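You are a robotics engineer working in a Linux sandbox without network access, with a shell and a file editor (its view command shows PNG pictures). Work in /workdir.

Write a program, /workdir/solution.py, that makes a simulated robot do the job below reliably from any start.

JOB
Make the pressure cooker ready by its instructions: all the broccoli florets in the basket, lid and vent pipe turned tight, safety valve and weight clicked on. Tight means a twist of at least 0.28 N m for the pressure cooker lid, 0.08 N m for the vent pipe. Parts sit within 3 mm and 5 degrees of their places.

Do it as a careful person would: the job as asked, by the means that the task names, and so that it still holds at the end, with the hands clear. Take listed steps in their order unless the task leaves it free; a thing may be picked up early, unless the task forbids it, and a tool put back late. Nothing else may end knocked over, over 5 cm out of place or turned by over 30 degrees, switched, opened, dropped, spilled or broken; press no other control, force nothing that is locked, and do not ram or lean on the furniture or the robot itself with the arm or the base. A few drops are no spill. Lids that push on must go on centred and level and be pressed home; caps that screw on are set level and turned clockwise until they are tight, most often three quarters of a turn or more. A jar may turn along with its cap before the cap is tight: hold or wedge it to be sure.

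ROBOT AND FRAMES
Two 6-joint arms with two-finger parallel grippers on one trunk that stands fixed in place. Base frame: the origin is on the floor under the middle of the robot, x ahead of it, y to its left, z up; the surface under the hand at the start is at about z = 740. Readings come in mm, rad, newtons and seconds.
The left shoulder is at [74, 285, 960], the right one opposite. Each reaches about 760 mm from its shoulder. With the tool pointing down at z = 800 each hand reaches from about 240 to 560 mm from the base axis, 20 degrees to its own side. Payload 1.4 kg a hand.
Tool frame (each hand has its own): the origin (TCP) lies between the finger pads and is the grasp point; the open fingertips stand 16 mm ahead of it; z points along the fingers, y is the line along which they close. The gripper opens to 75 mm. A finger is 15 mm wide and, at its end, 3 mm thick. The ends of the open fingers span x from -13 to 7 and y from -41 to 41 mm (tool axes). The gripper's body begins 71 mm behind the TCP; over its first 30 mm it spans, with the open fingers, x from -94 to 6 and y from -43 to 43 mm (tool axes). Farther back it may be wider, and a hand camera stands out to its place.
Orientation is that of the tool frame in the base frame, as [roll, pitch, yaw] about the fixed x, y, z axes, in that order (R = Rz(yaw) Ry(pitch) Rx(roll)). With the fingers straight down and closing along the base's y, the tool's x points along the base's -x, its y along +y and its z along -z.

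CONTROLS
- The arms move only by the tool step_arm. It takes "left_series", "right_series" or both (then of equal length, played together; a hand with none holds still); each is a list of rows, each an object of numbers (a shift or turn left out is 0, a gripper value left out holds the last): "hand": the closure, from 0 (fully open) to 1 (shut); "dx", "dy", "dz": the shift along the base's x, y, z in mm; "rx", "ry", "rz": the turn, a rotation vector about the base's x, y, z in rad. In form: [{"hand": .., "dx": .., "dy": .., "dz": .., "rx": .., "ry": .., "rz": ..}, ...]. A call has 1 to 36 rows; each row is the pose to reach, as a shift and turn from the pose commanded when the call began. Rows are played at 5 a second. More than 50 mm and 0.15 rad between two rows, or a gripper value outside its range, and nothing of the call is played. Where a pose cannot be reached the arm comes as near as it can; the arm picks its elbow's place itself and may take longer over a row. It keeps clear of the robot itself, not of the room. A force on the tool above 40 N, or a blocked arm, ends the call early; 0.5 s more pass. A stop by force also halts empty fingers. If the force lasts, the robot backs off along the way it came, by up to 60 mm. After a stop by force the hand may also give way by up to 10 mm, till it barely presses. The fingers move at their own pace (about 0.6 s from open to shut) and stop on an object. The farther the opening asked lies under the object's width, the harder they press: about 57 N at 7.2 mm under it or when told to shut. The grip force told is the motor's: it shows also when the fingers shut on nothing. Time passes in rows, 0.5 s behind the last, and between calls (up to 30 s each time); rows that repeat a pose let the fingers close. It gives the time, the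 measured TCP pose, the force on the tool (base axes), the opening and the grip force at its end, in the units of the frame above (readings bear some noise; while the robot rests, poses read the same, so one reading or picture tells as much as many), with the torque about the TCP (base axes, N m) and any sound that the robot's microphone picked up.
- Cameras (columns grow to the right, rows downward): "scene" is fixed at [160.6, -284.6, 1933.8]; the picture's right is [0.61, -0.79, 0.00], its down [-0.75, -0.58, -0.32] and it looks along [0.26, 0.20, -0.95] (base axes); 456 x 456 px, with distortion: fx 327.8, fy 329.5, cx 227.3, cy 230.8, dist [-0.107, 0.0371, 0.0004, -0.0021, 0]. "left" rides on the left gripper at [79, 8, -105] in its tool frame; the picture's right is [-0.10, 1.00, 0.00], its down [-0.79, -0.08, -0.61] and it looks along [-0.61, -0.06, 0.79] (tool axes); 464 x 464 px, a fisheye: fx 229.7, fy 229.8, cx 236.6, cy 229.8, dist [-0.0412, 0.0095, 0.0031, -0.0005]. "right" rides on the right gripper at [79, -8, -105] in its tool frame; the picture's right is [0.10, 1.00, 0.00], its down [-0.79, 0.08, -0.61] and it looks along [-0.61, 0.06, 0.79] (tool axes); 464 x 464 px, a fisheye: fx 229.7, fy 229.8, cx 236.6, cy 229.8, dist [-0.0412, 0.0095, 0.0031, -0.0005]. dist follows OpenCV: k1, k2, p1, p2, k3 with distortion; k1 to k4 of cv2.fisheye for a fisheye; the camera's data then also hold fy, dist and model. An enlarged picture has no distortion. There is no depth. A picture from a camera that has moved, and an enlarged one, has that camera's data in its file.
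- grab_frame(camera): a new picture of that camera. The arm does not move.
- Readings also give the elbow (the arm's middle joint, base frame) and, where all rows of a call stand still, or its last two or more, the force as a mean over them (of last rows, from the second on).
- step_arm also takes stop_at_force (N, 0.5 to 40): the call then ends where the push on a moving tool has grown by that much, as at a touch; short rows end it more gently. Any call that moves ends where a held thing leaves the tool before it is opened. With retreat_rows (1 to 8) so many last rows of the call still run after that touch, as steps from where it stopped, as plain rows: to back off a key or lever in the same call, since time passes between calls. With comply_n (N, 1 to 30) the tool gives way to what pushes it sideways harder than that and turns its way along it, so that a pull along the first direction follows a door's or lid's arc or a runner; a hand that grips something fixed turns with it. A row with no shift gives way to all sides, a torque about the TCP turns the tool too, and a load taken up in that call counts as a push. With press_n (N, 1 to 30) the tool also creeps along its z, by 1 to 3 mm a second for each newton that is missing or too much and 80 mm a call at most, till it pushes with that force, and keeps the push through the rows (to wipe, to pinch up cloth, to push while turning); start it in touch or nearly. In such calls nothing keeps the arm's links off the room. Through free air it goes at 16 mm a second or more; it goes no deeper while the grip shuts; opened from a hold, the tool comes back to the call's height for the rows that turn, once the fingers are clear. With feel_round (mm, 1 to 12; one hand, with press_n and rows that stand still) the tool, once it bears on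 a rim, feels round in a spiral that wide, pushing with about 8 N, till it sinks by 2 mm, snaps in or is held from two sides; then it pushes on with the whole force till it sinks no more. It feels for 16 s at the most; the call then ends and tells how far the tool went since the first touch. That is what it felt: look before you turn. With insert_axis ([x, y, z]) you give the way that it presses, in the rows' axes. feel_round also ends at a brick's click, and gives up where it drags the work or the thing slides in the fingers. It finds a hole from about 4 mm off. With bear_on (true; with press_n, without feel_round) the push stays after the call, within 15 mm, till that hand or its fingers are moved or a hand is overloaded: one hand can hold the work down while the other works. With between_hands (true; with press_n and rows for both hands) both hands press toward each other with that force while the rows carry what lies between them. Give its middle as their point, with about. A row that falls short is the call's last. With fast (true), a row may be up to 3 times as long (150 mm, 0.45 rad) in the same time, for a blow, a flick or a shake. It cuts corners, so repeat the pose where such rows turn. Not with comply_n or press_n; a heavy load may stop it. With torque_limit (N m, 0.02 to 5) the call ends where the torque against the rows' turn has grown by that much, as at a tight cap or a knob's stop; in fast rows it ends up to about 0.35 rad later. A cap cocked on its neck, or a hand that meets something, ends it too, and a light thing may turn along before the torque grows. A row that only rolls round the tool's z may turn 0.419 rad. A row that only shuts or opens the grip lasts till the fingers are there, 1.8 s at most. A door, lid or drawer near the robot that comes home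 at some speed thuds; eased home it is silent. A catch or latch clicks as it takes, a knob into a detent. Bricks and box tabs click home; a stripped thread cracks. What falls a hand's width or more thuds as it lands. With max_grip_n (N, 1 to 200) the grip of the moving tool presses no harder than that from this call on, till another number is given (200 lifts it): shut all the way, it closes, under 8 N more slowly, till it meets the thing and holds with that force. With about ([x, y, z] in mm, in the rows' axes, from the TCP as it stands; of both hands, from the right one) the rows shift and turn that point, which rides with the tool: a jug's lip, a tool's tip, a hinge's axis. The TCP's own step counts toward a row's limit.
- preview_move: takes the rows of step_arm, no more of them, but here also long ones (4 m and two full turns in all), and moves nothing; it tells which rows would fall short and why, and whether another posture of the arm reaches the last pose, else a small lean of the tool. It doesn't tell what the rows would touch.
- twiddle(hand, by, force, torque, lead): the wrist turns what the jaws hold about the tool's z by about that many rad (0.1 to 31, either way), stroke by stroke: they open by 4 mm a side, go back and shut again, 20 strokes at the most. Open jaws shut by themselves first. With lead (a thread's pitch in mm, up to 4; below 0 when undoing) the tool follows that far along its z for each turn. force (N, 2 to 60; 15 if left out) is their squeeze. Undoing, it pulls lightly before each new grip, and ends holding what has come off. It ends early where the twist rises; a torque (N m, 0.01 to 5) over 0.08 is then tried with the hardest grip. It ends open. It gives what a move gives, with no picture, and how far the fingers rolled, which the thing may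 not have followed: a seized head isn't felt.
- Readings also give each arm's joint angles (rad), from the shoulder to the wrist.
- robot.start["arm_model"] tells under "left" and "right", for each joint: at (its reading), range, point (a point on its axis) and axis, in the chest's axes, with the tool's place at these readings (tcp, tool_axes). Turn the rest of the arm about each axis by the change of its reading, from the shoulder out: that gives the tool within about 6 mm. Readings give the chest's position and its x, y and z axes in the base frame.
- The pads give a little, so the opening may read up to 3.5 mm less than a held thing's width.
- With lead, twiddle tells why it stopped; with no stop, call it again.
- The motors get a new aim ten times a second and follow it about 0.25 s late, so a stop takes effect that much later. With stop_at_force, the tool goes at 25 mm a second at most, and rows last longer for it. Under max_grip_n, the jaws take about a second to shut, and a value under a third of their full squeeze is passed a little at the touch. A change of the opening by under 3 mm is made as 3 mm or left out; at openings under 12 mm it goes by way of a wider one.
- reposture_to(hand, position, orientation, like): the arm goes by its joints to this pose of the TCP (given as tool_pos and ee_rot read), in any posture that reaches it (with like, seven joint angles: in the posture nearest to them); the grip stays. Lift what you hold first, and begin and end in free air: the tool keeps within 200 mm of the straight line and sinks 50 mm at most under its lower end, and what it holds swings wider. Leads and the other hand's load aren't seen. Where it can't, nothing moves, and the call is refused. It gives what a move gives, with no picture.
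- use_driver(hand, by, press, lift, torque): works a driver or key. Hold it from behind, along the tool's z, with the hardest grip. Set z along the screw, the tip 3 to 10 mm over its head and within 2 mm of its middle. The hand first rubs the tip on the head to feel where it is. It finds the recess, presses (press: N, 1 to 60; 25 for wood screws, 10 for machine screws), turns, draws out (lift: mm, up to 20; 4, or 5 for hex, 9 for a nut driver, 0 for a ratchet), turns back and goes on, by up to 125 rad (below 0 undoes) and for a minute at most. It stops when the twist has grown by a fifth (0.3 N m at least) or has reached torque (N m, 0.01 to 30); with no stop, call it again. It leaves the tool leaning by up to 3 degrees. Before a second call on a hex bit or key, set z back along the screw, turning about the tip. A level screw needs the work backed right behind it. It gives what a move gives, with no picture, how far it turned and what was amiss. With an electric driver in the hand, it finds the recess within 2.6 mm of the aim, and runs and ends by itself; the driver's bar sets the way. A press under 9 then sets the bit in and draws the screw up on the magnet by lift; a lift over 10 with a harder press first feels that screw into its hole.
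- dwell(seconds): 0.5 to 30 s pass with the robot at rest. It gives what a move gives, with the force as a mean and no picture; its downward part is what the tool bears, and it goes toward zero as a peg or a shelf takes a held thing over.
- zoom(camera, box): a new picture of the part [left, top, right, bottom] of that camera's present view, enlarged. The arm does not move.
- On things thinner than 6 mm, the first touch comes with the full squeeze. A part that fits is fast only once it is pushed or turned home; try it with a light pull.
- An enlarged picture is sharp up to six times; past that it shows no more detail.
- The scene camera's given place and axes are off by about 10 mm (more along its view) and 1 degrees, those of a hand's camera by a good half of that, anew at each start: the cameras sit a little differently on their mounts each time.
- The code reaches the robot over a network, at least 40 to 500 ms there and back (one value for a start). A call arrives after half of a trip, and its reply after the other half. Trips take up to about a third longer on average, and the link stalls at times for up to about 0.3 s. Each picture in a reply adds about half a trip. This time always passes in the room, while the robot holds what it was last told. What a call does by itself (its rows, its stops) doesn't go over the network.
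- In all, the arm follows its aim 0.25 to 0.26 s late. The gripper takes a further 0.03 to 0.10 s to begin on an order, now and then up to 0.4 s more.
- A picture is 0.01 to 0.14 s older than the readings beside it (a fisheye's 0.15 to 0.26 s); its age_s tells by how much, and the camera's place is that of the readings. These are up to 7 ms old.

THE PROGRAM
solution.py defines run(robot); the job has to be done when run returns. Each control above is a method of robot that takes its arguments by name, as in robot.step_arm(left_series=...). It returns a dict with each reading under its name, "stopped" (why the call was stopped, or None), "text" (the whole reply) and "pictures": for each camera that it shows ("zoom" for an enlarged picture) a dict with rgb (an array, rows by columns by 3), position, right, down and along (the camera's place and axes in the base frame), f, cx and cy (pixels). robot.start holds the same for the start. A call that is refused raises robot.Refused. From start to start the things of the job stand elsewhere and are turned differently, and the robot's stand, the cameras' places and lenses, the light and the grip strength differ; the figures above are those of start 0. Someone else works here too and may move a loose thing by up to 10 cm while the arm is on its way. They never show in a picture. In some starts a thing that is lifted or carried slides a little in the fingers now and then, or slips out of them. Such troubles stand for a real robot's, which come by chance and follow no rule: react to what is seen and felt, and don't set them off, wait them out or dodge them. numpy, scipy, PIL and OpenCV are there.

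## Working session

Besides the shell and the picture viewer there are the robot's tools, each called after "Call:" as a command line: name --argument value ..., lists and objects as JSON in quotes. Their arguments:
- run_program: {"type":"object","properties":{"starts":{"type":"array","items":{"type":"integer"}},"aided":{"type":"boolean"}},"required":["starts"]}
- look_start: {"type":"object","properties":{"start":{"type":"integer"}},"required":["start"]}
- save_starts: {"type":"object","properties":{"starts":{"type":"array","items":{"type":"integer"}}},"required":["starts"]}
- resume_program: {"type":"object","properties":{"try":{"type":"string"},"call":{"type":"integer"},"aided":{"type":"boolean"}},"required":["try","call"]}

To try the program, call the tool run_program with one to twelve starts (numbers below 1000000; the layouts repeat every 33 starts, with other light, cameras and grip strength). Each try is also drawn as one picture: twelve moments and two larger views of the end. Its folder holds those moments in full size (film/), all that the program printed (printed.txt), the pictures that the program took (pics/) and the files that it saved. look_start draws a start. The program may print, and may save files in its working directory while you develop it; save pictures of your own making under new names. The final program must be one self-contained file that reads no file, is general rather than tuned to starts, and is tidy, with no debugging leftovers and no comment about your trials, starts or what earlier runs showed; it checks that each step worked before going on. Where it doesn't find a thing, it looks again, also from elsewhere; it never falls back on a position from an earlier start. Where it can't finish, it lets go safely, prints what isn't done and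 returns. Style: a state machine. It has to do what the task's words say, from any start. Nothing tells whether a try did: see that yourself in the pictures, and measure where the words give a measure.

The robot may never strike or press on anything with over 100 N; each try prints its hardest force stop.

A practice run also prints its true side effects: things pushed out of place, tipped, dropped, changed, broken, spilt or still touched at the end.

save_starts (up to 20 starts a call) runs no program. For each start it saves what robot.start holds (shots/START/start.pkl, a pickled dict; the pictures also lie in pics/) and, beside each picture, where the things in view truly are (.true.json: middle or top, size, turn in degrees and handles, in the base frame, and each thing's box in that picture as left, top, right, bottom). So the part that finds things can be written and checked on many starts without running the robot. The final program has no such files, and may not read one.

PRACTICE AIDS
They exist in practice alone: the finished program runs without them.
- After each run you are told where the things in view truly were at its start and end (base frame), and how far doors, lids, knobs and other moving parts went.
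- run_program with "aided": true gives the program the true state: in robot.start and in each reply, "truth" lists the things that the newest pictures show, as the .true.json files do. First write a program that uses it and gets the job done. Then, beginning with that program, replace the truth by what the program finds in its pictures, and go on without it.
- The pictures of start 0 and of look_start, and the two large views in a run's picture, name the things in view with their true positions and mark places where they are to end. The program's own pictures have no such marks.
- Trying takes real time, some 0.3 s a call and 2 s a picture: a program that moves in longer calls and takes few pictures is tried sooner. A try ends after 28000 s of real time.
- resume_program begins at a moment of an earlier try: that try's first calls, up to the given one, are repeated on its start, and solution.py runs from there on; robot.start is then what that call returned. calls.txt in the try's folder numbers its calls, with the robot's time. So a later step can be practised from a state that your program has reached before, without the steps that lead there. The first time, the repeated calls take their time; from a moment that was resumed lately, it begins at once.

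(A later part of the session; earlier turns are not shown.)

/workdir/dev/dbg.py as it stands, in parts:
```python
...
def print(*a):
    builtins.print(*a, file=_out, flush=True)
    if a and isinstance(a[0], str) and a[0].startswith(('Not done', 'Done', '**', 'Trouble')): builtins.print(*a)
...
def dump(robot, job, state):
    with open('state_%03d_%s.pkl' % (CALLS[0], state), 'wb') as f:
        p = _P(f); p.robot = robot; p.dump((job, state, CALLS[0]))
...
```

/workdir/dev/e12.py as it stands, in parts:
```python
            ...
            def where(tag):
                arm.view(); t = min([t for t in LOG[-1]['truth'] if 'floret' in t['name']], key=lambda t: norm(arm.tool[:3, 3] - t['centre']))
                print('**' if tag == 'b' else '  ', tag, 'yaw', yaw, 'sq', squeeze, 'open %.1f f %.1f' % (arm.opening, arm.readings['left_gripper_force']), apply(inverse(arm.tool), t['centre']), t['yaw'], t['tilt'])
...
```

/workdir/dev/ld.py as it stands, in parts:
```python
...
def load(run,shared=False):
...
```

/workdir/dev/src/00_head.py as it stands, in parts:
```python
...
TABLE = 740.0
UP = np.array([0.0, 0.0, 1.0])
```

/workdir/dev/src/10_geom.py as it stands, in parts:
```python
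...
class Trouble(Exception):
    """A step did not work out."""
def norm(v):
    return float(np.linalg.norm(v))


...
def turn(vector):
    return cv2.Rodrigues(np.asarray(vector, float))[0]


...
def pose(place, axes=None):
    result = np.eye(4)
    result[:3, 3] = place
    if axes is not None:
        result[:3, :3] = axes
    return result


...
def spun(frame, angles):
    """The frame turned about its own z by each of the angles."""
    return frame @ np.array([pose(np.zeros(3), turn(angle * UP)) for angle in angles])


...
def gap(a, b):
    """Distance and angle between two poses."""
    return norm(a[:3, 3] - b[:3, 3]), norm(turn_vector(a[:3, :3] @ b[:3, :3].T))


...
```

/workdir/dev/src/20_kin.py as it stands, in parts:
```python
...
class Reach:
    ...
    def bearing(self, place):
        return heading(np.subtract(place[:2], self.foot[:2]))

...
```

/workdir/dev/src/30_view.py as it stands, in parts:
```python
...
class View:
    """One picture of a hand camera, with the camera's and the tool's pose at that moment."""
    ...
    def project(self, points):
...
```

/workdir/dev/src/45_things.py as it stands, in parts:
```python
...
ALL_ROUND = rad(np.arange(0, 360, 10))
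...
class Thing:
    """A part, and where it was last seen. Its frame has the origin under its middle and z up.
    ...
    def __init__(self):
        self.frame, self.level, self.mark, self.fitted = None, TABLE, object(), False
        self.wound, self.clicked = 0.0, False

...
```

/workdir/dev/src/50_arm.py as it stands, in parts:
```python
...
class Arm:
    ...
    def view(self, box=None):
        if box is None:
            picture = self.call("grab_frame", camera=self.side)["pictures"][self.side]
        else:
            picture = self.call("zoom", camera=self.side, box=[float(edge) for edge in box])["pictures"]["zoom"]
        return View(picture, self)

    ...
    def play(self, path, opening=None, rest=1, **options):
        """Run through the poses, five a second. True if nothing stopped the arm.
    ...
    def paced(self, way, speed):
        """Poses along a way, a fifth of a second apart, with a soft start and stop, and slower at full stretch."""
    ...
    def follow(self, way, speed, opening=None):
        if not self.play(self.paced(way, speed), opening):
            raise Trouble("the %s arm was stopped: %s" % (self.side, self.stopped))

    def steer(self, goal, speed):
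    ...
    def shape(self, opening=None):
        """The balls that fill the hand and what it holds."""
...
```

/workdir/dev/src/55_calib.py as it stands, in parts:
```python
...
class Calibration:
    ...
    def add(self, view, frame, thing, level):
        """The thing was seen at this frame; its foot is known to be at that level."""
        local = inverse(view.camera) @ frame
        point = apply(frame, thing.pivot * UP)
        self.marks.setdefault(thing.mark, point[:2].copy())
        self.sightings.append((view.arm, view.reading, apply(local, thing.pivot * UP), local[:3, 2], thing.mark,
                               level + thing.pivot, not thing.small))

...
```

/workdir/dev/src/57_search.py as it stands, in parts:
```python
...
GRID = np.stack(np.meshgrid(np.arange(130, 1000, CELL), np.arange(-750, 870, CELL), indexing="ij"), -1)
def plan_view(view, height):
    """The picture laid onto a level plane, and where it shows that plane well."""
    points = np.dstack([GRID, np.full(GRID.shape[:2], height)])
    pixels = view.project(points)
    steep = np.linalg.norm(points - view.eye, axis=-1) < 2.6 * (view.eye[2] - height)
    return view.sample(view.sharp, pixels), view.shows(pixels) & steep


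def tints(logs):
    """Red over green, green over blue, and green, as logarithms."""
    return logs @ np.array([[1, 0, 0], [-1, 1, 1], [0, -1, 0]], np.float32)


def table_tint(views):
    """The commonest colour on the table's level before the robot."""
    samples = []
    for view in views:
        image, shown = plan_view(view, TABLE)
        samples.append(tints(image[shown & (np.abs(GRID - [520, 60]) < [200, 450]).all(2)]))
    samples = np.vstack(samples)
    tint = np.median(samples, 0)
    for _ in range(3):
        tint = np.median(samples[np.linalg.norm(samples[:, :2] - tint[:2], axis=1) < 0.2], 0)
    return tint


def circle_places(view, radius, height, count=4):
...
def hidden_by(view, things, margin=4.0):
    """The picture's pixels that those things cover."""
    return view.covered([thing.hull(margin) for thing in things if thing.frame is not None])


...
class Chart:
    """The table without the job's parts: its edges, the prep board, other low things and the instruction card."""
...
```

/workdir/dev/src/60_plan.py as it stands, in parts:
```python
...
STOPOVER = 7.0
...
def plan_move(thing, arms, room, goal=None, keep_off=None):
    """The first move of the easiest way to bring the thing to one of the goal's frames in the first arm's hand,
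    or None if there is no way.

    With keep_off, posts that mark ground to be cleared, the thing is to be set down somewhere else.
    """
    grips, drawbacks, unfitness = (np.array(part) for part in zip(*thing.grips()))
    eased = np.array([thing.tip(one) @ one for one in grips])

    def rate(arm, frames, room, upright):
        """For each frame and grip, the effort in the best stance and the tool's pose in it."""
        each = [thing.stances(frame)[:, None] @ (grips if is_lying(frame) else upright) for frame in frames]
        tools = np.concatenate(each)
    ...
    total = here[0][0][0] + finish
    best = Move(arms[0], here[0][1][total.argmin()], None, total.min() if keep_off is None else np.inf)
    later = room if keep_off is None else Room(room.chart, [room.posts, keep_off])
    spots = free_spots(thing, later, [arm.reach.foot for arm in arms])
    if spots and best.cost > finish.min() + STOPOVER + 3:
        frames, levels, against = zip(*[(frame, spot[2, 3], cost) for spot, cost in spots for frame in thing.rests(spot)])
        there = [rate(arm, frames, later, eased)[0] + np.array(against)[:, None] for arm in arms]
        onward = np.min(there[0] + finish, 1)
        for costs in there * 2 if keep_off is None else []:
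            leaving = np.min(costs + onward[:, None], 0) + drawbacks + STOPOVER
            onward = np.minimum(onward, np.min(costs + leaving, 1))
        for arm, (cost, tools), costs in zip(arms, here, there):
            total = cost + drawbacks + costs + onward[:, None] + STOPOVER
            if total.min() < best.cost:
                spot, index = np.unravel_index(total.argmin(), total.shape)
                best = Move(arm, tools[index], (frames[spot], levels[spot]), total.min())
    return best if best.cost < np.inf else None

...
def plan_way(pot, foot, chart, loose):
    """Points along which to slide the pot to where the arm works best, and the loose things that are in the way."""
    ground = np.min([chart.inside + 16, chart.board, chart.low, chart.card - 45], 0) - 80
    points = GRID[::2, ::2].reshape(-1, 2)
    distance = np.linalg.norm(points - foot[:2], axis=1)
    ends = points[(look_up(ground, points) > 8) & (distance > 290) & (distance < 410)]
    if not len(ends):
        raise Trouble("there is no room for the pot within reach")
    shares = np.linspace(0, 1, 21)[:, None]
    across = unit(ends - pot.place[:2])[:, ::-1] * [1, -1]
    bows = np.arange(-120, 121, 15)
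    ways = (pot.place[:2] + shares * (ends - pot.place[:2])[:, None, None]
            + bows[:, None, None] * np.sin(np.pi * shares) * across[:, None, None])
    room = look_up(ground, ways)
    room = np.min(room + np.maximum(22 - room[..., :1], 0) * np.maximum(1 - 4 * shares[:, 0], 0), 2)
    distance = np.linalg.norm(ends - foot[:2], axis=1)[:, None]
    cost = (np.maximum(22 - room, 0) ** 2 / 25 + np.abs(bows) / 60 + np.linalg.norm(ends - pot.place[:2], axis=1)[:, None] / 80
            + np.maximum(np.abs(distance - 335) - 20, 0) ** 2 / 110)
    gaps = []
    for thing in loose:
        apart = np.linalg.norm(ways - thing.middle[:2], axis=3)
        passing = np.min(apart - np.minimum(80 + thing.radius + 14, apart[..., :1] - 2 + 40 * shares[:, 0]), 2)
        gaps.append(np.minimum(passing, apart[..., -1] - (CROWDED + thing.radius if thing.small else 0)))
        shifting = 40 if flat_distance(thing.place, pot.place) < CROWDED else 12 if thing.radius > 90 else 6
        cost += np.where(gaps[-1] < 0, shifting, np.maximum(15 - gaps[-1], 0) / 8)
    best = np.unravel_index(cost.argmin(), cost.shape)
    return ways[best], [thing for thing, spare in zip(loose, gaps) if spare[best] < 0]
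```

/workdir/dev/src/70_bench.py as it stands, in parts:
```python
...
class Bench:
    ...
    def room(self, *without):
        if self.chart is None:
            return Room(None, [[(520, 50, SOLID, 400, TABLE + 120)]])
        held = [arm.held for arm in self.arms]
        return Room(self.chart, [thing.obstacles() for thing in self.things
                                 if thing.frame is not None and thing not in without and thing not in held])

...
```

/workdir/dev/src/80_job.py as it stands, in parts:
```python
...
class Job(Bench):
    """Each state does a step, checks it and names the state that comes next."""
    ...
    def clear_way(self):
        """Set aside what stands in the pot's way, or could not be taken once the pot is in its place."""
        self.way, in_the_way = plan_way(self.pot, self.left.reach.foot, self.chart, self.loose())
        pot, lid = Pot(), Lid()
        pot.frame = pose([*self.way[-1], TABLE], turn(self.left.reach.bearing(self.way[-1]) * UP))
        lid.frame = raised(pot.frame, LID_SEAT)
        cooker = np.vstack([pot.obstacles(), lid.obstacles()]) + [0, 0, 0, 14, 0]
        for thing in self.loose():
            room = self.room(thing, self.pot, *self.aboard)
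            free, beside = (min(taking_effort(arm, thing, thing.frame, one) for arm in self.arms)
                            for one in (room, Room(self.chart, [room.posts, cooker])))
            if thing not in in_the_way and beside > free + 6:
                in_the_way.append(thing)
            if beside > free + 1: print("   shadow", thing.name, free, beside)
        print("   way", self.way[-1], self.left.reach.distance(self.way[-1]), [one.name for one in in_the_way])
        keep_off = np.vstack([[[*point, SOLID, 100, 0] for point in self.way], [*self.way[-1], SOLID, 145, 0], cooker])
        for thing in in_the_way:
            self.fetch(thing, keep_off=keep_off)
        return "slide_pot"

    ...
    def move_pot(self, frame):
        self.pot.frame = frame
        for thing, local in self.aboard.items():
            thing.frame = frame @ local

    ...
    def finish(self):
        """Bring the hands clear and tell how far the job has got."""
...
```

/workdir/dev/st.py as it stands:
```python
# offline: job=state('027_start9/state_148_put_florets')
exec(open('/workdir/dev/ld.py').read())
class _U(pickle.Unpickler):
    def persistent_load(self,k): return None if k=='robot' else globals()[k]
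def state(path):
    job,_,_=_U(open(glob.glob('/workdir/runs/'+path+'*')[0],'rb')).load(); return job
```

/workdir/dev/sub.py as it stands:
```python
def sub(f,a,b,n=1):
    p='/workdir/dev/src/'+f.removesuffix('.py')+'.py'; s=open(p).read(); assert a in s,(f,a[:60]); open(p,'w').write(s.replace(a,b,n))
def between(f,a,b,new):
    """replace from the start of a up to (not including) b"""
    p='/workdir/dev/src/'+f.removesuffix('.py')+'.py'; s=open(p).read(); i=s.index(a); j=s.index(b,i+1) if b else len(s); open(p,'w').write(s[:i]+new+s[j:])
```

```bash
cd /workdir; cat > dev/lg.sh <<'E'
#!/bin/bash
# lg.sh RUN 'from-regex' [n] : debug log from there, one line per fit and picture
awk -v p="$2" '$0 ~ p {f=1} f' /workdir/runs/$1/debug.txt | awk '!($1 ~ /^#/ && s[$1]==$2){print} {s[$1]=$2}' | sed 's/  */ /g; s/; the commanded.*//' | cut -c1-${W:-170} | head -${3:-40}
E
chmod +x dev/lg.sh; dev/lg.sh 043_start45 '== put_pipe' 40; echo; dev/lg.sh 043_start21 '== draw_lid' 24
```

```text
== put_pipe call 353 cpu 47
 #89 pipe s0.24 v1.00 at [ 263.4 -293.3 738.8] tilt [-0.6 1.1] d [-5.3 -5.6 -1.2] true [270.0, -284.0, 748.0] y-170 t90 err [-6.8 -8.9 6.8]
 plan vent pipe: right cost 28.8 lean 1 roll 5 spot (array([ 339.3, -581.3, 750.7]), 'lying')
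 #90 pipe s0.60 v1.00 at [ 283. -285.4 748.3] tilt [-56.6 -8.8] d [ 0.3 0.5 -0.5] true [270.0, -284.0, 748.0] y-170 t90 err [-2.8 -3.9 -0.1]
 #91 pipe s0.65 v1.00 at [ 283.1 -285.5 748.2] tilt [-56.6 -8.7] d [ 0.1 -0. -0.4] true [270.0, -284.0, 748.0] y-170 t90 err [-2.8 -3.9 -0.2]
 shut 18.5 force 51.0 moved [ 1.1 -0.2 0.3] F [-0.1 -0.2 0.1]
 #92 pipe s0.72 v0.81 at [ 282.4 -284.9 777. ] tilt [-56.7 -8.5] d [ 0.4 0.5 -0.5] true [270.0, -283.0, 778.0] y91 t90 err [-3.5 -4.3 -1.2]
 !! stopped right stopped in row 15 (right hand): the arm was blocked (forearm on something outside)
 ~~ ['the right forearm leant on something, up to 39 N']
Trouble: the right arm was stopped: stopped in row 15 (right hand): the arm was blocked (forearm on something outside)
== recover call 370 cpu 64
 ~~ ['the right forearm leant on something, up to 13 N']
 shut 18.5 force 50.8 moved [-4.2 -4.6 -1.2] F [ 1.7 1.8 -1.2]
 ~~ ['the right forearm leant on something, up to 8 N']
 !! stopped right stopped in row 5 (right hand): the arm was blocked (forearm on something outside)
 ~~ ['the right forearm leant on something, up to 21 N']
Trouble: the right arm was stopped: stopped in row 5 (right hand): the arm was blocked (forearm on something outside)
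== recover call 373 cpu 73
 ~~ ['the right forearm leant on something, up to 7 N']
 shut 18.5 force 50.9 moved [ 0. 0.1 -0. ] F [0. 2. 0.2]
 ~~ ['the right forearm leant on something, up to 12 N']
 !! stopped right stopped in row 3 (right hand): the arm was blocked
 ~~ ['the right forearm leant on something, up to 39 N']
Trouble: the right arm was stopped: stopped in row 3 (right hand): the arm was blocked
== recover call 376 cpu 80
 ~~ ['the right forearm leant on something, up to 5 N']
 shut 18.5 force 51.1 moved [-0.1 0.2 -0.2] F [ 1.8 0. -0.8]
 ~~ ['the right forearm leant on something, up to 8 N']
 !! stopped right stopped in row 3 (right hand): the arm was blocked
 ~~ ['the right forearm leant on something, up to 21 N']
Trouble: the right arm was stopped: stopped in row 3 (right hand): the arm was blocked
== finish call 379 cpu 88
 ~~ ['the right forearm leant on something, up to 4 N']
 shut 18.5 force 50.7 moved [0.1 0.1 0.1] F [2. 0.8 0. ]
 ~~ ['the right forearm leant on something, up to 7 N']
 !! stopped right stopped in row 3 (right hand): the arm was blocked
 ~~ ['the right forearm leant on something, up to 22 N']
 ~~ ['the right forearm leant on something, up to 10 N']
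Not done: vent pipe turned tight, safety valve clicked on, weight clicked on

== draw_lid call 32 cpu 22
== clear_way call 32 cpu 22
 shadow lid 1.4450185836630642 inf
 shadow trivet 0.35658556877984987 inf
 way [412. 348.] 355.244155476202 ['lid', 'trivet']
 plan lid: left cost 13.2 lean 20 roll -5 spot (array([445., 627., 740.]), '')
 #20 lid s0.12 v0.97 at [576.7 437.6 740.2] tilt [-0.2 0.2] d [13.7 14. 0.2] true [585.0, 491.0, 769.0] y-81 t0 err [ -8.4 -53.3 0.2]
 #21 lid s0.73 v1.00 at [581.2 490.9 745.5] tilt [-0.1 -1. ] d [ 4.2 -1.1 5.5] true [585.0, 491.0, 769.0] y-81 t0 err [-3.8 -0.6 5.5]
 plan lid: left cost 14.6 lean 30 roll 3 spot (array([445., 627., 740.]), '')
 #22 lid s0.68 v1.00 at [581.3 490.7 746.2] tilt [-0.1 -0.8] d [0.1 0. 0.7] true [585.0, 491.0, 769.0] y-81 t0 err [-3.8 -0.8 6.2]
 #23 lid s0.65 v0.95 at [581.4 489.3 743.4] tilt [-0. -0.5] d [ 0.3 -0.3 0. ] true [585.0, 491.0, 769.0] y-81 t0 err [-3.6 -2. 3.4]
 shut 42.8 force 50.4 moved [-0.6 0.7 0.1] F [-1.5 -0.6 -0.3]
 #24 lid s0.62 v0.84 at [574.1 485. 764.5] tilt [ 0.4 -0.2] d [ 1.3 -0.1 1.1] true [578.0, 489.0, 790.0] y-81 t1 err [-3.7 -4.1 3.5]
 #25 lid s0.58 v0.84 at [445.2 625. 765.6] tilt [0. 0.2] d [-0.2 -0. -0.3] true [448.0, 628.0, 793.0] y-64 t1 err [-2.8 -2.9 1.6]
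 plan trivet None
Trouble: there is no way to take the trivet.
== recover call 56 cpu 25
== clear_way call 56 cpu 25
 shadow trivet 0.35658556877984987 inf
 way [412. 348.] 355.244155476202 ['trivet']
 plan trivet None
Trouble: there is no way to take the trivet.
== recover call 56 cpu 25
== clear_way call 56 cpu 25
```

View /workdir/runs/043_start45/film.png

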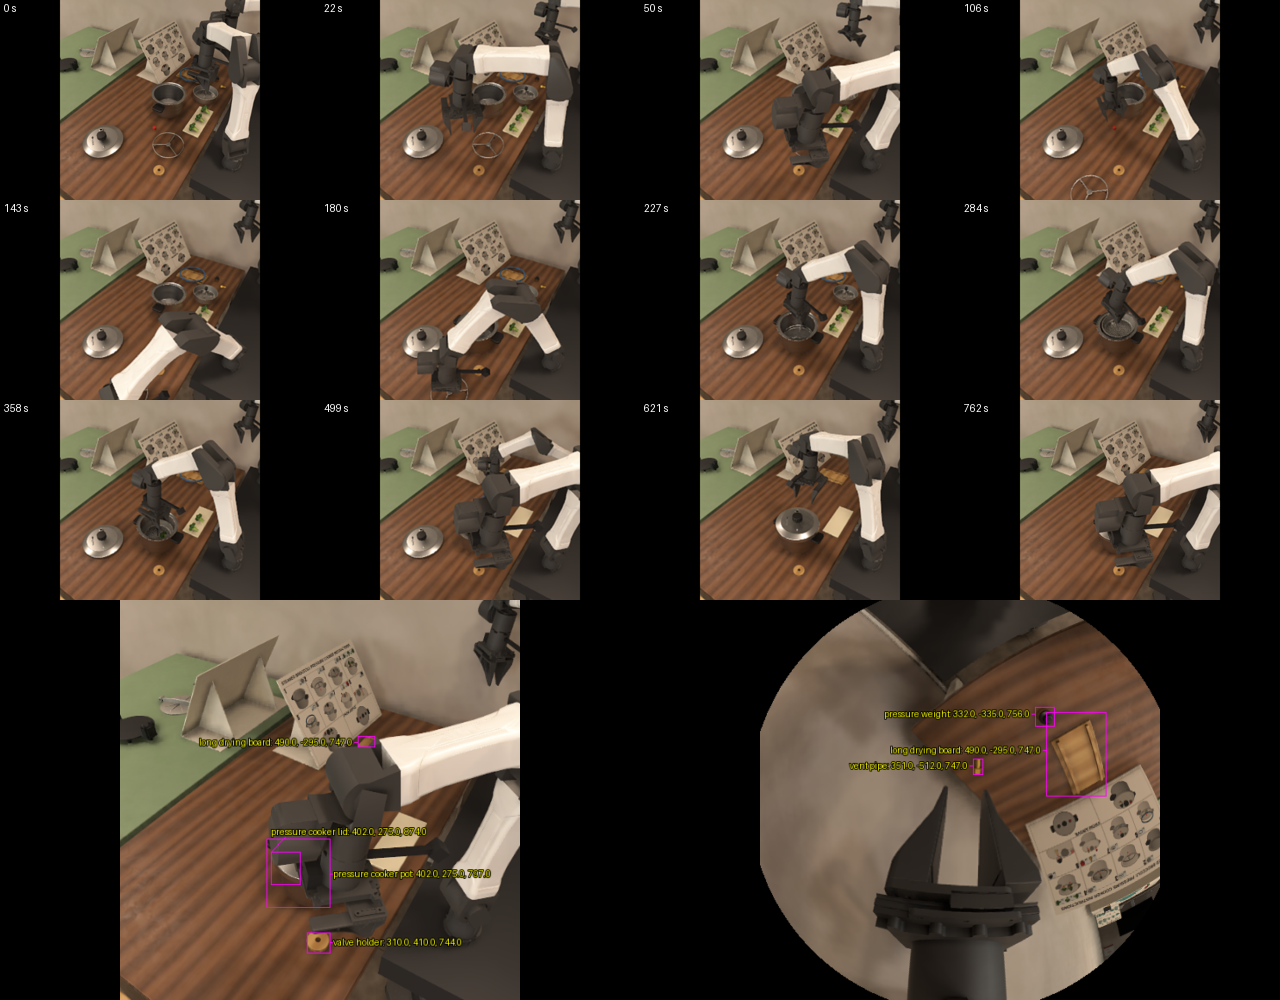

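```bash
cd /workdir && sed -n '/^def small_sightings/,/^class Room/p' dev/src/57_search.py; sed -n 60,72p dev/src/20_kin.py; grep -n FOREARM_BALLS dev/src/20_kin.py; cat > tmp/c8.py <<'E'
exec(open('dev/st.py').read())
import re
rows=[]
for f in sorted(glob.glob('runs/0[34]*/state_*clear_way.pkl')):
    r=f.split('/')[1]
    if any(r==x[0] for x in rows): continue
    try: job=state(f[5:-4])
    except Exception as e: continue
    L=pickle.load(open('runs/%s/log.pkl'%r,'rb'))
    hold=[t['centre'] for e in L[:20] for t in e['truth'] or [] if 'holder' in t['name']]
    rows.append((r,job.chart.right,hold[0][:2] if hold else None))
for r in rows: print(r[0],round(r[1]),r[2],'diff',round(r[1]-r[2][1]) if r[2] else '')
E
python3 tmp/c8.py
```

```text
def small_sightings(thing, views, covers, chart):
    """Places on the table where a small thing seems to be, the likeliest first."""
    votes = []
    for view in views:
        for place, _ in blobs(view, thing, TABLE + 3 + thing.pivot, hidden_by(view, covers)):
            if chart.on_table(place, -8) and norm(place - view.eye) < 750:
                votes.append((place, (350 / max(norm(place - view.eye), 250)) ** 2))
    places = []
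    while votes:
        group = best_cluster(votes, 22)
        places.append(np.average([vote[0] for vote in group], 0, [vote[1] for vote in group]))
        votes = [vote for vote in votes if flat_distance(vote[0], places[-1]) > 35]
    return places


def distance_map(mask):
    """The distance from the marked cells in mm, negative inside them."""
    if not mask.any():
        return np.full(mask.shape, 1000.0)
    return CELL * (ndimage.distance_transform_edt(~mask) - ndimage.distance_transform_edt(mask))


def look_up(chart, points):
    cells = np.round((np.asarray(points)[..., :2] - GRID[0, 0]) / CELL).astype(int)
    return chart[np.clip(cells[..., 0], 0, chart.shape[0] - 1), np.clip(cells[..., 1], 0, chart.shape[1] - 1)]


def opened(mask, cells):
    return cv2.morphologyEx(mask.astype(np.uint8), cv2.MORPH_OPEN, np.ones((cells, cells))) > 0


class Chart:
    """The table without the job's parts: its edges, the prep board, other low things and the instruction card."""

    def __init__(self, views, things, drying_place):
        layers = []
        for view in views:
            image, shown = plan_view(view, TABLE + 3)
            pixels = np.clip(np.round(view.project(np.dstack([GRID, np.full(shown.shape, TABLE + 3)]))), 0, view.size - 1)
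            shown &= ~hidden_by(view, things, 6)[pixels[..., 1].astype(int), pixels[..., 0].astype(int)]
            layers.append(np.ma.array(tints(image) - view.arm.table_tint, mask=np.dstack([~shown] * 3)))
        red, green, light = np.moveaxis(np.ma.median(np.ma.stack(layers), 0).filled(0.0), 2, 0)
        grey, yellow = red + green < -0.2, green - red + 0.25 * light > 0.21
        wood = ~grey & ~yellow
        x, y = GRID[:, 0, 0], GRID[0, :, 1]
        share = ndimage.uniform_filter1d(wood[:, (y > -300) & (y < 500)].mean(1), 3)
        self.front = x[np.flatnonzero((share < 0.35) & (x < 420)).max(initial=0)] + CELL
        share = ndimage.uniform_filter1d(wood[(x > self.front + 5) & (x < self.front + 330)].mean(0), 3)
        self.right = y[np.flatnonzero((share < 0.2) & (y < -380)).max(initial=0)] + CELL
        self.left = y[np.flatnonzero((share < 0.2) & (y > 480)).min(initial=len(y) - 1)] - CELL
        self.inside = np.min([GRID[..., 0] - self.front, GRID[..., 1] - self.right, self.left - GRID[..., 1]], 0)

        board = np.zeros(wood.shape, np.uint8)
        cream = opened((red < -0.14) & (light > 0.5) & (self.inside > 0) & (GRID[..., 0] < self.front + 280), 3)
        count, labels = cv2.connectedComponents(cv2.dilate(cream.astype(np.uint8), np.ones((9, 9))))
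        if count > 1:
            cells = np.argwhere(cream & (labels == np.argmax(np.bincount(labels[cream]))))[:, ::-1]
            cv2.fillConvexPoly(board, np.round(cv2.boxPoints(cv2.minAreaRect(cells))).astype(np.int32), 1)
        self.board = distance_map(board > 0)
        other = (self.inside > 6) & (self.board > 7)
        self.card = distance_map(opened(grey & other & (GRID[..., 0] > self.front + 280), 15))
        _, labels = cv2.connectedComponents(opened(yellow & other & (red > -0.25), 4).astype(np.uint8))
        low = (labels > 0) & (np.bincount(labels.ravel())[labels] * CELL ** 2 > 800)
        self.low = distance_map(low | (np.linalg.norm(GRID - drying_place[:2], axis=2) < 100))

    def on_table(self, place, margin):
        return look_up(self.inside, place) > margin and look_up(self.card, place) > margin

    def level(self, place):
        return TABLE + 8.0 if look_up(self.board, place) < 0 else TABLE


NO_POSTS = np.zeros((0, 5))
BODY_FRONT, BODY_TOP, BODY_BERTH = 147.0, 905.0, 29.0


class Room:
                (root + out * ahead + up * UP, across),
                (cross, np.cos(pitch) * ahead + np.sin(pitch) * UP), (cross, tool[:3, 2])]

    def forearm(self, tools):
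        """The middles of the balls that fill the forearm, from the wrist to the elbow."""
        azimuth, radius, height, pitch, _, _ = self.posture(tools)[..., None]
        out, up, shoulder, _ = self.fold(radius, height, pitch)
        shares = np.linspace(0, 1, len(FOREARM_BALLS))
        out = SHOULDER_OUT + out + shares * (UPPER_ARM * np.sin(shoulder) - out)
        up = up + shares * (UPPER_ARM * np.cos(shoulder) - up)
        return self.foot + np.stack([out * np.cos(azimuth), out * np.sin(azimuth), up], -1)

    def slack(self, tools, wrist_error=0.0, roll_error=0.0):
9:FOREARM_BALLS = np.tile([52.0, 0.0], (6, 1))
67:        shares = np.linspace(0, 1, len(FOREARM_BALLS))
030_start4 -570 [360.0, 410.0] diff -980
030_start41 -621 [371.0, 356.0] diff -977
030_start6 -516 [410.0, 460.0] diff -976
031_start35 -459 [410.0, 510.0] diff -969
031_start67 -615 [460.0, 360.0] diff -975
032_start11 -570 [460.0, 410.0] diff -980
033_start36 -468 [360.0, 510.0] diff -978
033_start4 -567 [360.0, 410.0] diff -977
033_start67 -615 [460.0, 360.0] diff -975
036_start77 -573 [460.0, 410.0] diff -983
037_start38 -564 [360.0, 410.0] diff -974
037_start4 -570 [360.0, 410.0] diff -980
037_start44 -573 [460.0, 410.0] diff -983
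037_start76 -519 [310.0, 460.0] diff -979
038_start12 -579 [310.0, 410.0] diff -989
038_start13 -663 [460.0, 310.0] diff -973
038_start14 -615 [310.0, 360.0] diff -975
038_start15 -468 [460.0, 510.0] diff -978
038_start16 -474 [310.0, 510.0] diff -984
038_start17 -471 [310.0, 510.0] diff -981
039_start18 -519 [310.0, 460.0] diff -979
039_start19 -666 [410.0, 310.0] diff -976
039_start20 -615 [360.0, 360.0] diff -975
039_start45 -675 [310.0, 410.0] diff -1085
039_start47 -621 [310.0, 360.0] diff -981
039_start50 -471 [310.0, 510.0] diff -981
043_start21 -516 [360.0, 460.0] diff -976
043_start22 -618 [410.0, 360.0] diff -978
043_start45 -684 [310.0, 410.0] diff -1094
043_start51 -519 [310.0, 460.0] diff -979
043_start52 -666 [410.0, 310.0] diff -976
043_start53 -621 [360.0, 360.0] diff -981
```

```bash
cd /workdir && cat > tmp/c9.py <<'E'
exec(open('dev/st.py').read())
import sys
def layers_of(run):
    job=state(sorted(glob.glob('runs/%s/state_*clear_way.pkl'%run))[0][5:-4]); L=load(run)
    es=[e for e in L[:20] if e['pic']['rgb'].shape[0]==464 and e['v'].fisheye is not None]
    layers=[];views=[]
    for e in es:
        arm=job.left if e['side']=='left' else job.right
        a=e['arm']; a.mount=arm.mount; a.errors=arm.errors; a.table_tint=arm.table_tint; view=View(e['pic'],a); views.append(view)
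        image, shown = plan_view(view, TABLE + 3)
        pixels = np.clip(np.round(view.project(np.dstack([GRID, np.full(shown.shape, TABLE + 3)]))), 0, view.size - 1)
        shown &= ~hidden_by(view, job.big[:4], 6)[pixels[..., 1].astype(int), pixels[..., 0].astype(int)]
        layers.append(np.ma.array(tints(image) - view.arm.table_tint, mask=np.dstack([~shown] * 3)))
    return job,views,np.ma.median(np.ma.stack(layers), 0)
if __name__=='__main__':
    out={}
    for r in sorted(set(f.split('/')[1] for f in glob.glob('runs/0[34]*/state_*clear_way.pkl'))):
        job,views,m=layers_of(r); L=pickle.load(open('runs/%s/log.pkl'%r,'rb'))
        hold=[t['centre'] for e in L[:20] for t in e['truth'] or [] if 'holder' in t['name']][0]
        out[r]=(m,hold,job.chart.front,job.chart.right,job.chart.left)
    pickle.dump(out,open('tmp/charts.pkl','wb'))
E
python3 tmp/c9.py && cat > tmp/c10.py <<'E'
exec(open('dev/st.py').read())
out=pickle.load(open('tmp/charts.pkl','rb')); x,y=GRID[:,0,0],GRID[0,:,1]
ims=[]
for r,(m,hold,front,right,left) in out.items():
    w=hold[1]-978; rows=(x>front+5)&(x<front+330)
    def med(a,b): 
        c=m[rows][:,(y>a)&(y<b)].reshape(-1,3); return np.ma.median(c,0).filled(9).round(2)
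    print(r[4:],'table',med(w+15,w+50),'wall',med(w-45,w-10),'far',med(w-100,w-60),'| front',front-hold[0],'left',left-hold[1])
for r in ('043_start45','038_start12'):
    m=out[r][0].filled(0); ims.append(np.clip(128+np.dstack([300*(m[...,0]+m[...,1])]*3),0,255).astype(np.uint8)[::-1,::-1])
cv2.imwrite('tmp/a.png',np.hstack(ims))
E
python3 tmp/c10.py
```

```text
start4 table [ 0.05  0.06 -0.35] wall [-0.17 -0.16  0.11] far [-0.18 -0.18  0.3 ] | front -107.0 left 292.0
start41 table [ 0.06  0.08 -0.27] wall [-0.17 -0.15  0.14] far [-0.17 -0.15  0.28] | front -127.0 left 301.0
start6 table [ 0.04  0.07 -0.29] wall [-0.2  -0.15  0.11] far [-0.21 -0.17  0.2 ] | front -115.0 left 293.0
start35 table [ 0.02  0.03 -0.25] wall [-0.22 -0.2   0.25] far [-0.24 -0.23  0.41] | front -112.0 left 291.0
start67 table [ 0.06  0.08 -0.3 ] wall [-0.17 -0.14  0.08] far [-0.17 -0.15  0.25] | front -114.0 left 288.0
start11 table [ 0.05  0.06 -0.31] wall [-0.17 -0.15  0.06] far [-0.17 -0.15  0.27] | front -117.0 left 286.0
start36 table [ 0.05  0.05 -0.19] wall [-0.17 -0.15  0.15] far [-0.18 -0.19  0.34] | front -107.0 left 285.0
start4 table [ 0.05  0.06 -0.36] wall [-0.17 -0.16  0.09] far [-0.18 -0.18  0.28] | front -107.0 left 292.0
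start67 table [ 0.06  0.07 -0.3 ] wall [-0.17 -0.15  0.08] far [-0.17 -0.16  0.26] | front -114.0 left 288.0
start77 table [ 0.07  0.08 -0.28] wall [-0.16 -0.13  0.08] far [-0.16 -0.14  0.33] | front -120.0 left 286.0
start38 table [ 0.05  0.06 -0.28] wall [-0.19 -0.16  0.2 ] far [-0.21 -0.19  0.51] | front -116.0 left 298.0
start4 table [ 0.05  0.06 -0.36] wall [-0.17 -0.16  0.09] far [-0.18 -0.17  0.29] | front -107.0 left 292.0
start44 table [ 0.05  0.07 -0.33] wall [-0.18 -0.15  0.01] far [-0.18 -0.17  0.26] | front -117.0 left 283.0
start76 table [ 0.05  0.07 -0.32] wall [-0.19 -0.14 -0.01] far [-0.19 -0.17  0.27] | front -108.0 left 293.0
start12 table [ 0.07  0.09 -0.3 ] wall [-0.15 -0.1   0.15] far [-0.17 -0.11  0.5 ] | front -108.0 left 289.0
start13 table [ 0.05  0.09 -0.16] wall [-0.18 -0.15  0.2 ] far [-0.18 -0.15  0.38] | front -126.0 left 305.0
start14 table [ 0.03  0.04 -0.21] wall [-0.21 -0.19  0.2 ] far [-0.22 -0.22  0.42] | front -105.0 left 285.0
start15 table [ 0.04  0.06 -0.3 ] wall [-0.17 -0.14  0.08] far [-0.18 -0.16  0.2 ] | front -120.0 left 285.0
start16 table [ 0.06  0.07 -0.21] wall [-0.17 -0.14  0.02] far [-0.17 -0.16  0.25] | front -111.0 left 291.0
start17 table [ 0.04  0.04 -0.17] wall [-0.19 -0.17  0.04] far [-0.21 -0.21  0.28] | front -114.0 left 288.0
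start18 table [ 0.04  0.06 -0.27] wall [-0.18 -0.16  0.21] far [-0.18 -0.16  0.4 ] | front -120.0 left 287.0
start19 table [ 0.05  0.08 -0.3 ] wall [-0.18 -0.15  0.09] far [-0.17 -0.15  0.19] | front -112.0 left 299.0
start20 table [ 0.07  0.09 -0.29] wall [-0.16 -0.14  0.1 ] far [-0.17 -0.15  0.34] | front -119.0 left 300.0
start45 table [ 0.12  0.15 -0.31] wall [-0.11 -0.06  0.15] far [-0.13 -0.08  0.5 ] | front -111.0 left 289.0
start47 table [ 0.05  0.08 -0.26] wall [-0.18 -0.14  0.12] far [-0.19 -0.14  0.36] | front -105.0 left 291.0
start50 table [ 0.04  0.04 -0.14] wall [-0.18 -0.16  0.2 ] far [-0.19 -0.18  0.44] | front -114.0 left 288.0
start21 table [ 0.01  0.01 -0.26] wall [-0.22 -0.2   0.19] far [-0.24 -0.23  0.5 ] | front -116.0 left 293.0
start22 table [ 0.06  0.09 -0.32] wall [-0.17 -0.14  0.05] far [-0.17 -0.15  0.26] | front -121.0 left 300.0
start45 table [ 0.12  0.15 -0.31] wall [-0.11 -0.05  0.14] far [-0.13 -0.08  0.5 ] | front -111.0 left 289.0
start51 table [ 0.03  0.06 -0.31] wall [-0.21 -0.16  0.17] far [-0.21 -0.17  0.49] | front -117.0 left 290.0
start52 table [ 0.06  0.09 -0.26] wall [-0.19 -0.17  0.17] far [-0.2  -0.18  0.32] | front -112.0 left 299.0
start53 table [ 0.09  0.12 -0.4 ] wall [-0.14 -0.11 -0.06] far [-0.14 -0.13  0.13] | front -119.0 left 300.0
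```

View /workdir/tmp/a.png

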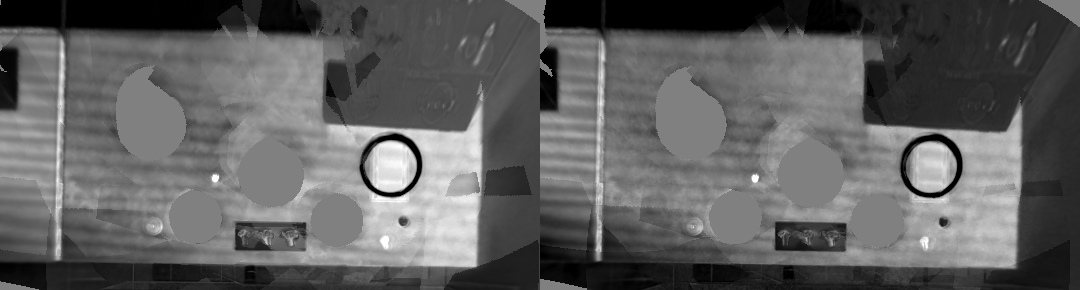

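```bash
cd /workdir && cat > tmp/c11.py <<'E'
src=open('tmp/c9.py').read().split("if __name__")[0]; exec(src)
out=pickle.load(open('tmp/charts.pkl','rb')); x,y=GRID[:,0,0],GRID[0,:,1]
R=[]; done=set()
for r,(m,hold,front,right,left) in out.items():
    if r[4:] in done: continue
    done.add(r[4:])
    job,views,_=layers_of(r); w=hold[1]-978; rows=(x>front+5)&(x<front+250)
    warm=m[...,0]+m[...,1]
    wall=np.ma.median(warm[rows][:,(y>w-45)&(y<w-10)])
    prof=np.ma.median(warm[rows],0).filled(0); step=ndimage.gaussian_filter1d(prof,2,order=1)*(y<-380)
    card=np.ma.median(warm[job.chart.card<-15]) if (job.chart.card<-15).any() else np.nan
    row=[wall,card,y[step.argmax()]-w, step.max(), np.max(step*(np.abs(y-y[step.argmax()])>25))]
    for arm in job.arms:
        S=[]
        for v in views:
            if v.arm.side!=arm.side: continue
            image, shown = plan_view(v, TABLE); S.append(tints(image[shown & (np.abs(GRID - [520, 60]) < [200, 450]).all(2)])-arm.table_tint)
        S=np.vstack(S); W=S[:,0]+S[:,1]; W=W[np.linalg.norm(S[:,:2],axis=1)<0.25]
        row+=[np.percentile(W,75),np.percentile(W,90)]
    R.append(row); print(r[4:],np.array(row,float).round(2))
R=np.array(R,float)
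for k in (7,8): print(k,'wall-ref',np.mean(R[:,0]-R[:,k]).round(3),np.std(R[:,0]-R[:,k]).round(3))
print('now',R[:,0].mean(),R[:,0].std(), R[:,5:].mean(0))
E
python3 tmp/c11.py
```

```text
start4 [-0.33 -0.36  4.    0.06  0.    0.08  0.13  0.07  0.13]
start41 [-0.33 -0.36  7.    0.07  0.    0.07  0.11  0.09  0.16]
start6 [-0.36 -0.34  8.    0.06  0.01  0.09  0.14  0.07  0.13]
start35 [-0.44 -0.4  12.    0.07  0.01  0.07  0.11  0.07  0.12]
start67 [-0.32 -0.36  6.    0.07  0.    0.07  0.13  0.07  0.13]
start11 [-0.32 -0.38  1.    0.07  0.    0.07  0.11  0.07  0.13]
start36 [-0.33 -0.36  3.    0.07  0.    0.07  0.11  0.1   0.16]
start77 [-0.29 -0.33  1.    0.07  0.    0.08  0.14  0.08  0.16]
start38 [-0.37 -0.34  7.    0.06  0.01  0.05  0.09  0.11  0.18]
start44 [-0.34 -0.36 -2.    0.07  0.    0.08  0.13  0.07  0.13]
start76 [-0.34 -0.38  5.    0.07  0.    0.08  0.13  0.09  0.16]
start12 [-0.26 -0.3   4.    0.07  0.    0.06  0.1   0.08  0.18]
start13 [-0.33 -0.38  8.    0.07  0.    0.06  0.1   0.05  0.11]
start14 [-0.41 -0.37  6.    0.06  0.01  0.06  0.1   0.08  0.15]
start15 [-0.32 -0.36  6.    0.06  0.    0.08  0.12  0.06  0.12]
start16 [-0.31 -0.37  0.    0.07  0.    0.09  0.13  0.1   0.16]
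start17 [-0.36 -0.39  0.    0.07  0.01  0.07  0.11  0.08  0.13]
start18 [-0.34 -0.41  2.    0.06  0.    0.05  0.09  0.07  0.14]
start19 [-0.33 -0.37 14.    0.05  0.01  0.06  0.1   0.08  0.14]
start20 [-0.3  -0.35  6.    0.07  0.    0.06  0.11  0.1   0.16]
start45 [-0.17 -0.42  4.    0.06  0.01  0.07  0.11  0.13  0.23]
start47 [-0.32 -0.37  3.    0.06  0.    0.08  0.12  0.08  0.15]
start50 [-0.34 -0.4   0.    0.06  0.    0.06  0.09  0.09  0.14]
start21 [-0.43 -0.38  5.    0.06  0.01  0.05  0.08  0.07  0.14]
start22 [-0.32 -0.36  3.    0.07  0.    0.07  0.12  0.07  0.14]
start51 [-0.37 -0.4   2.    0.06  0.01  0.05  0.09  0.08  0.15]
start52 [-0.38 -0.31 11.    0.07  0.01  0.05  0.09  0.09  0.17]
start53 [-0.25 -0.28  3.    0.07  0.    0.07  0.11  0.12  0.2 ]
7 wall-ref -0.416 0.047
8 wall-ref -0.483 0.041
now -0.3329495276723589 0.052617053116911776 [0.07 0.11 0.08 0.15]
```

```bash
cd /workdir && cat > tmp/ed.py <<'E'
import sys; sys.path.insert(0,'/workdir/dev')
from sub import *
f='57_search'
sub(f,'''    """The commonest colour on the table's level before the robot."""''','''    """The commonest colour on the table's level before the robot, made warmer where much of the wood has a sheen."""''')
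sub(f,'''0.2], 0)
    return tint
''','''0.2], 0)
    warmth = (samples - tint)[np.linalg.norm(samples[:, :2] - tint[:2], axis=1) < 0.25, :2].sum(1)
    return tint + max(np.percentile(warmth, 90) - 0.15, 0) * np.array([0.5, 0.5, 0])
''')
between(f,'''        share = ndimage.uniform_filter1d(wood[(x > self.front + 5)''','''        self.left =''','''        near = (x > self.front + 5) & (x < self.front + 250)
        self.right = y[np.argmax(ndimage.gaussian_filter1d(np.median((red + green)[near], 0), 2, order=1) * (y < -380))]
        share = ndimage.uniform_filter1d(wood[(x > self.front + 5) & (x < self.front + 330)].mean(0), 3)
''')
f='50_arm'
sub(f,'''        if not self.play(self.paced(way, speed), opening):
            raise Trouble("the %s arm was stopped: %s" % (self.side, self.stopped))
''','''        """Go along the way. An arm that gets blocked goes some of it back."""
        if not self.play(self.paced(way, speed), opening):
            reason, apart = self.stopped, [gap(step, self.tool)[0] for step in way]
            if "blocked" in reason:
                self.failures.append(way[-1])
                back = [way[index] for index in range(np.argmin(apart))[::-1] if apart[index] < 80]
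                self.play(self.paced([self.tool] + (back or way[:1]), 50.0))
            raise Trouble("the %s arm was stopped: %s" % (self.side, reason))
''')
f='60_plan'
sub(f,'''        for costs in there * 2 if keep_off is None else []:
''','''        if keep_off is not None:
            onward = np.minimum(onward, np.min(np.array(there) + drawbacks, (0, 2)) + finish.min() + 3 * STOPOVER)
        for costs in there * 2:
''')
sub(f,'''With keep_off, posts that mark ground to be cleared, the thing is to be set down somewhere else.''','''With keep_off, posts that mark ground to be cleared, the thing is to be set down somewhere else, within reach.''')
sub(f,'''        cost += np.where(gaps[-1] < 0, shifting,''','''        cost += np.where(gaps[-1] < 0, shifting + 20 * thing.stuck,''')
sub('45_things','self.wound, self.clicked = 0.0, False','self.wound, self.clicked, self.stuck = 0.0, False, 0')
f='80_job'
sub(f,'beside > free + 6:','beside > free + 6 and thing.stuck < 2:')
sub(f,'''            self.fetch(thing, keep_off=keep_off)
''','''            thing.stuck += 1
            self.fetch(thing, keep_off=keep_off)
            thing.stuck = 0
''')
E
python3 tmp/ed.py && cat > tmp/c12.py <<'E'
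src=open('tmp/c9.py').read().split("if __name__")[0]; exec(src)
Thing.stuck=0
for r in ('043_start45','043_start53','043_start21','038_start13'):
    job,views,m=layers_of(r)
    for arm in job.arms:
        own=[v for v in views if v.arm.side==arm.side]; t=table_tint(own); print('  ',arm.side,t-arm.table_tint,end='')
        for v in own: v.arm.table_tint=t
    c=Chart(views,job.big[:4],job.ring.place); print(r,c.front,c.right,c.left,'was',job.chart.front,job.chart.right,job.chart.left,(c.card<0).sum(),(job.chart.card<0).sum())
def fetch(self,thing,goal=None,keep_off=None):
    m=plan_move(thing,self.arms,self.room(thing),goal,keep_off); print('  fetch',thing.name,m and (m.arm.side,round(m.cost,1),m.spot[0][:3,3]))
    thing.frame=m.spot[0]
Job.fetch=fetch
for n in ('043_start21/state_056_clear_way','043_start21/state_032_clear_way'):
    job=state(n); job.clear_way()
    job.move_pot(pose([*job.way[-1],740.],turn(job.left.reach.bearing(job.way[-1])*UP)))
    for th,h in ((job.trivet,5),(job.lid,108)):
        for k in range(3):
            m=plan_move(th,job.arms,job.room(th),job.pot.frame@spun(pose(h*UP),ALL_ROUND)); print('   then',th.name,m and (m.arm.side,round(m.cost,1),m.spot and m.spot[0][:3,3]))
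            if m is None or m.spot is None: break
            th.frame=m.spot[0]
        th.frame=None
E
python3 tmp/c12.py
```

```text
   left [ 0.    0.   -0.03]   right [0.   0.03 0.07]043_start45 202.0 -564.0 699.0 was 199.0 -684.0 699.0 12752 9376
   left [-0. -0.  0.]   right [ 0.03  0.04 -0.1 ]043_start53 244.0 -615.0 660.0 was 241.0 -621.0 660.0 19385 19104
   left [-0.   -0.    0.01]   right [-0.  0.  0.]043_start21 244.0 -513.0 753.0 was 244.0 -516.0 753.0 20950 21054
   left [-0.   -0.    0.01]   right [-0. -0.  0.]038_start13 334.0 -660.0 615.0 was 334.0 -663.0 615.0 10906 10911
   shadow trivet 0.35658556877984987 inf
   way [412. 348.] 355.244155476202 ['trivet']
  fetch trivet ('left', np.float64(38.4), array([598., 510., 740.]))
   then trivet ('left', np.float64(12.3), array([499.,  15., 740.]))
   then trivet ('left', np.float64(1.5), None)
   then lid ('left', np.float64(1.0), None)
   shadow lid 1.4450185836630642 inf
   shadow trivet 0.35658556877984987 inf
   way [412. 348.] 355.244155476202 ['lid', 'trivet']
  fetch lid ('left', np.float64(13.2), array([445., 627., 740.]))
  fetch trivet ('left', np.float64(38.4), array([598., 510., 740.]))
   then trivet ('left', np.float64(12.3), array([499.,  15., 740.]))
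   then trivet ('left', np.float64(1.5), None)
   then lid ('left', np.float64(1.0), None)
```

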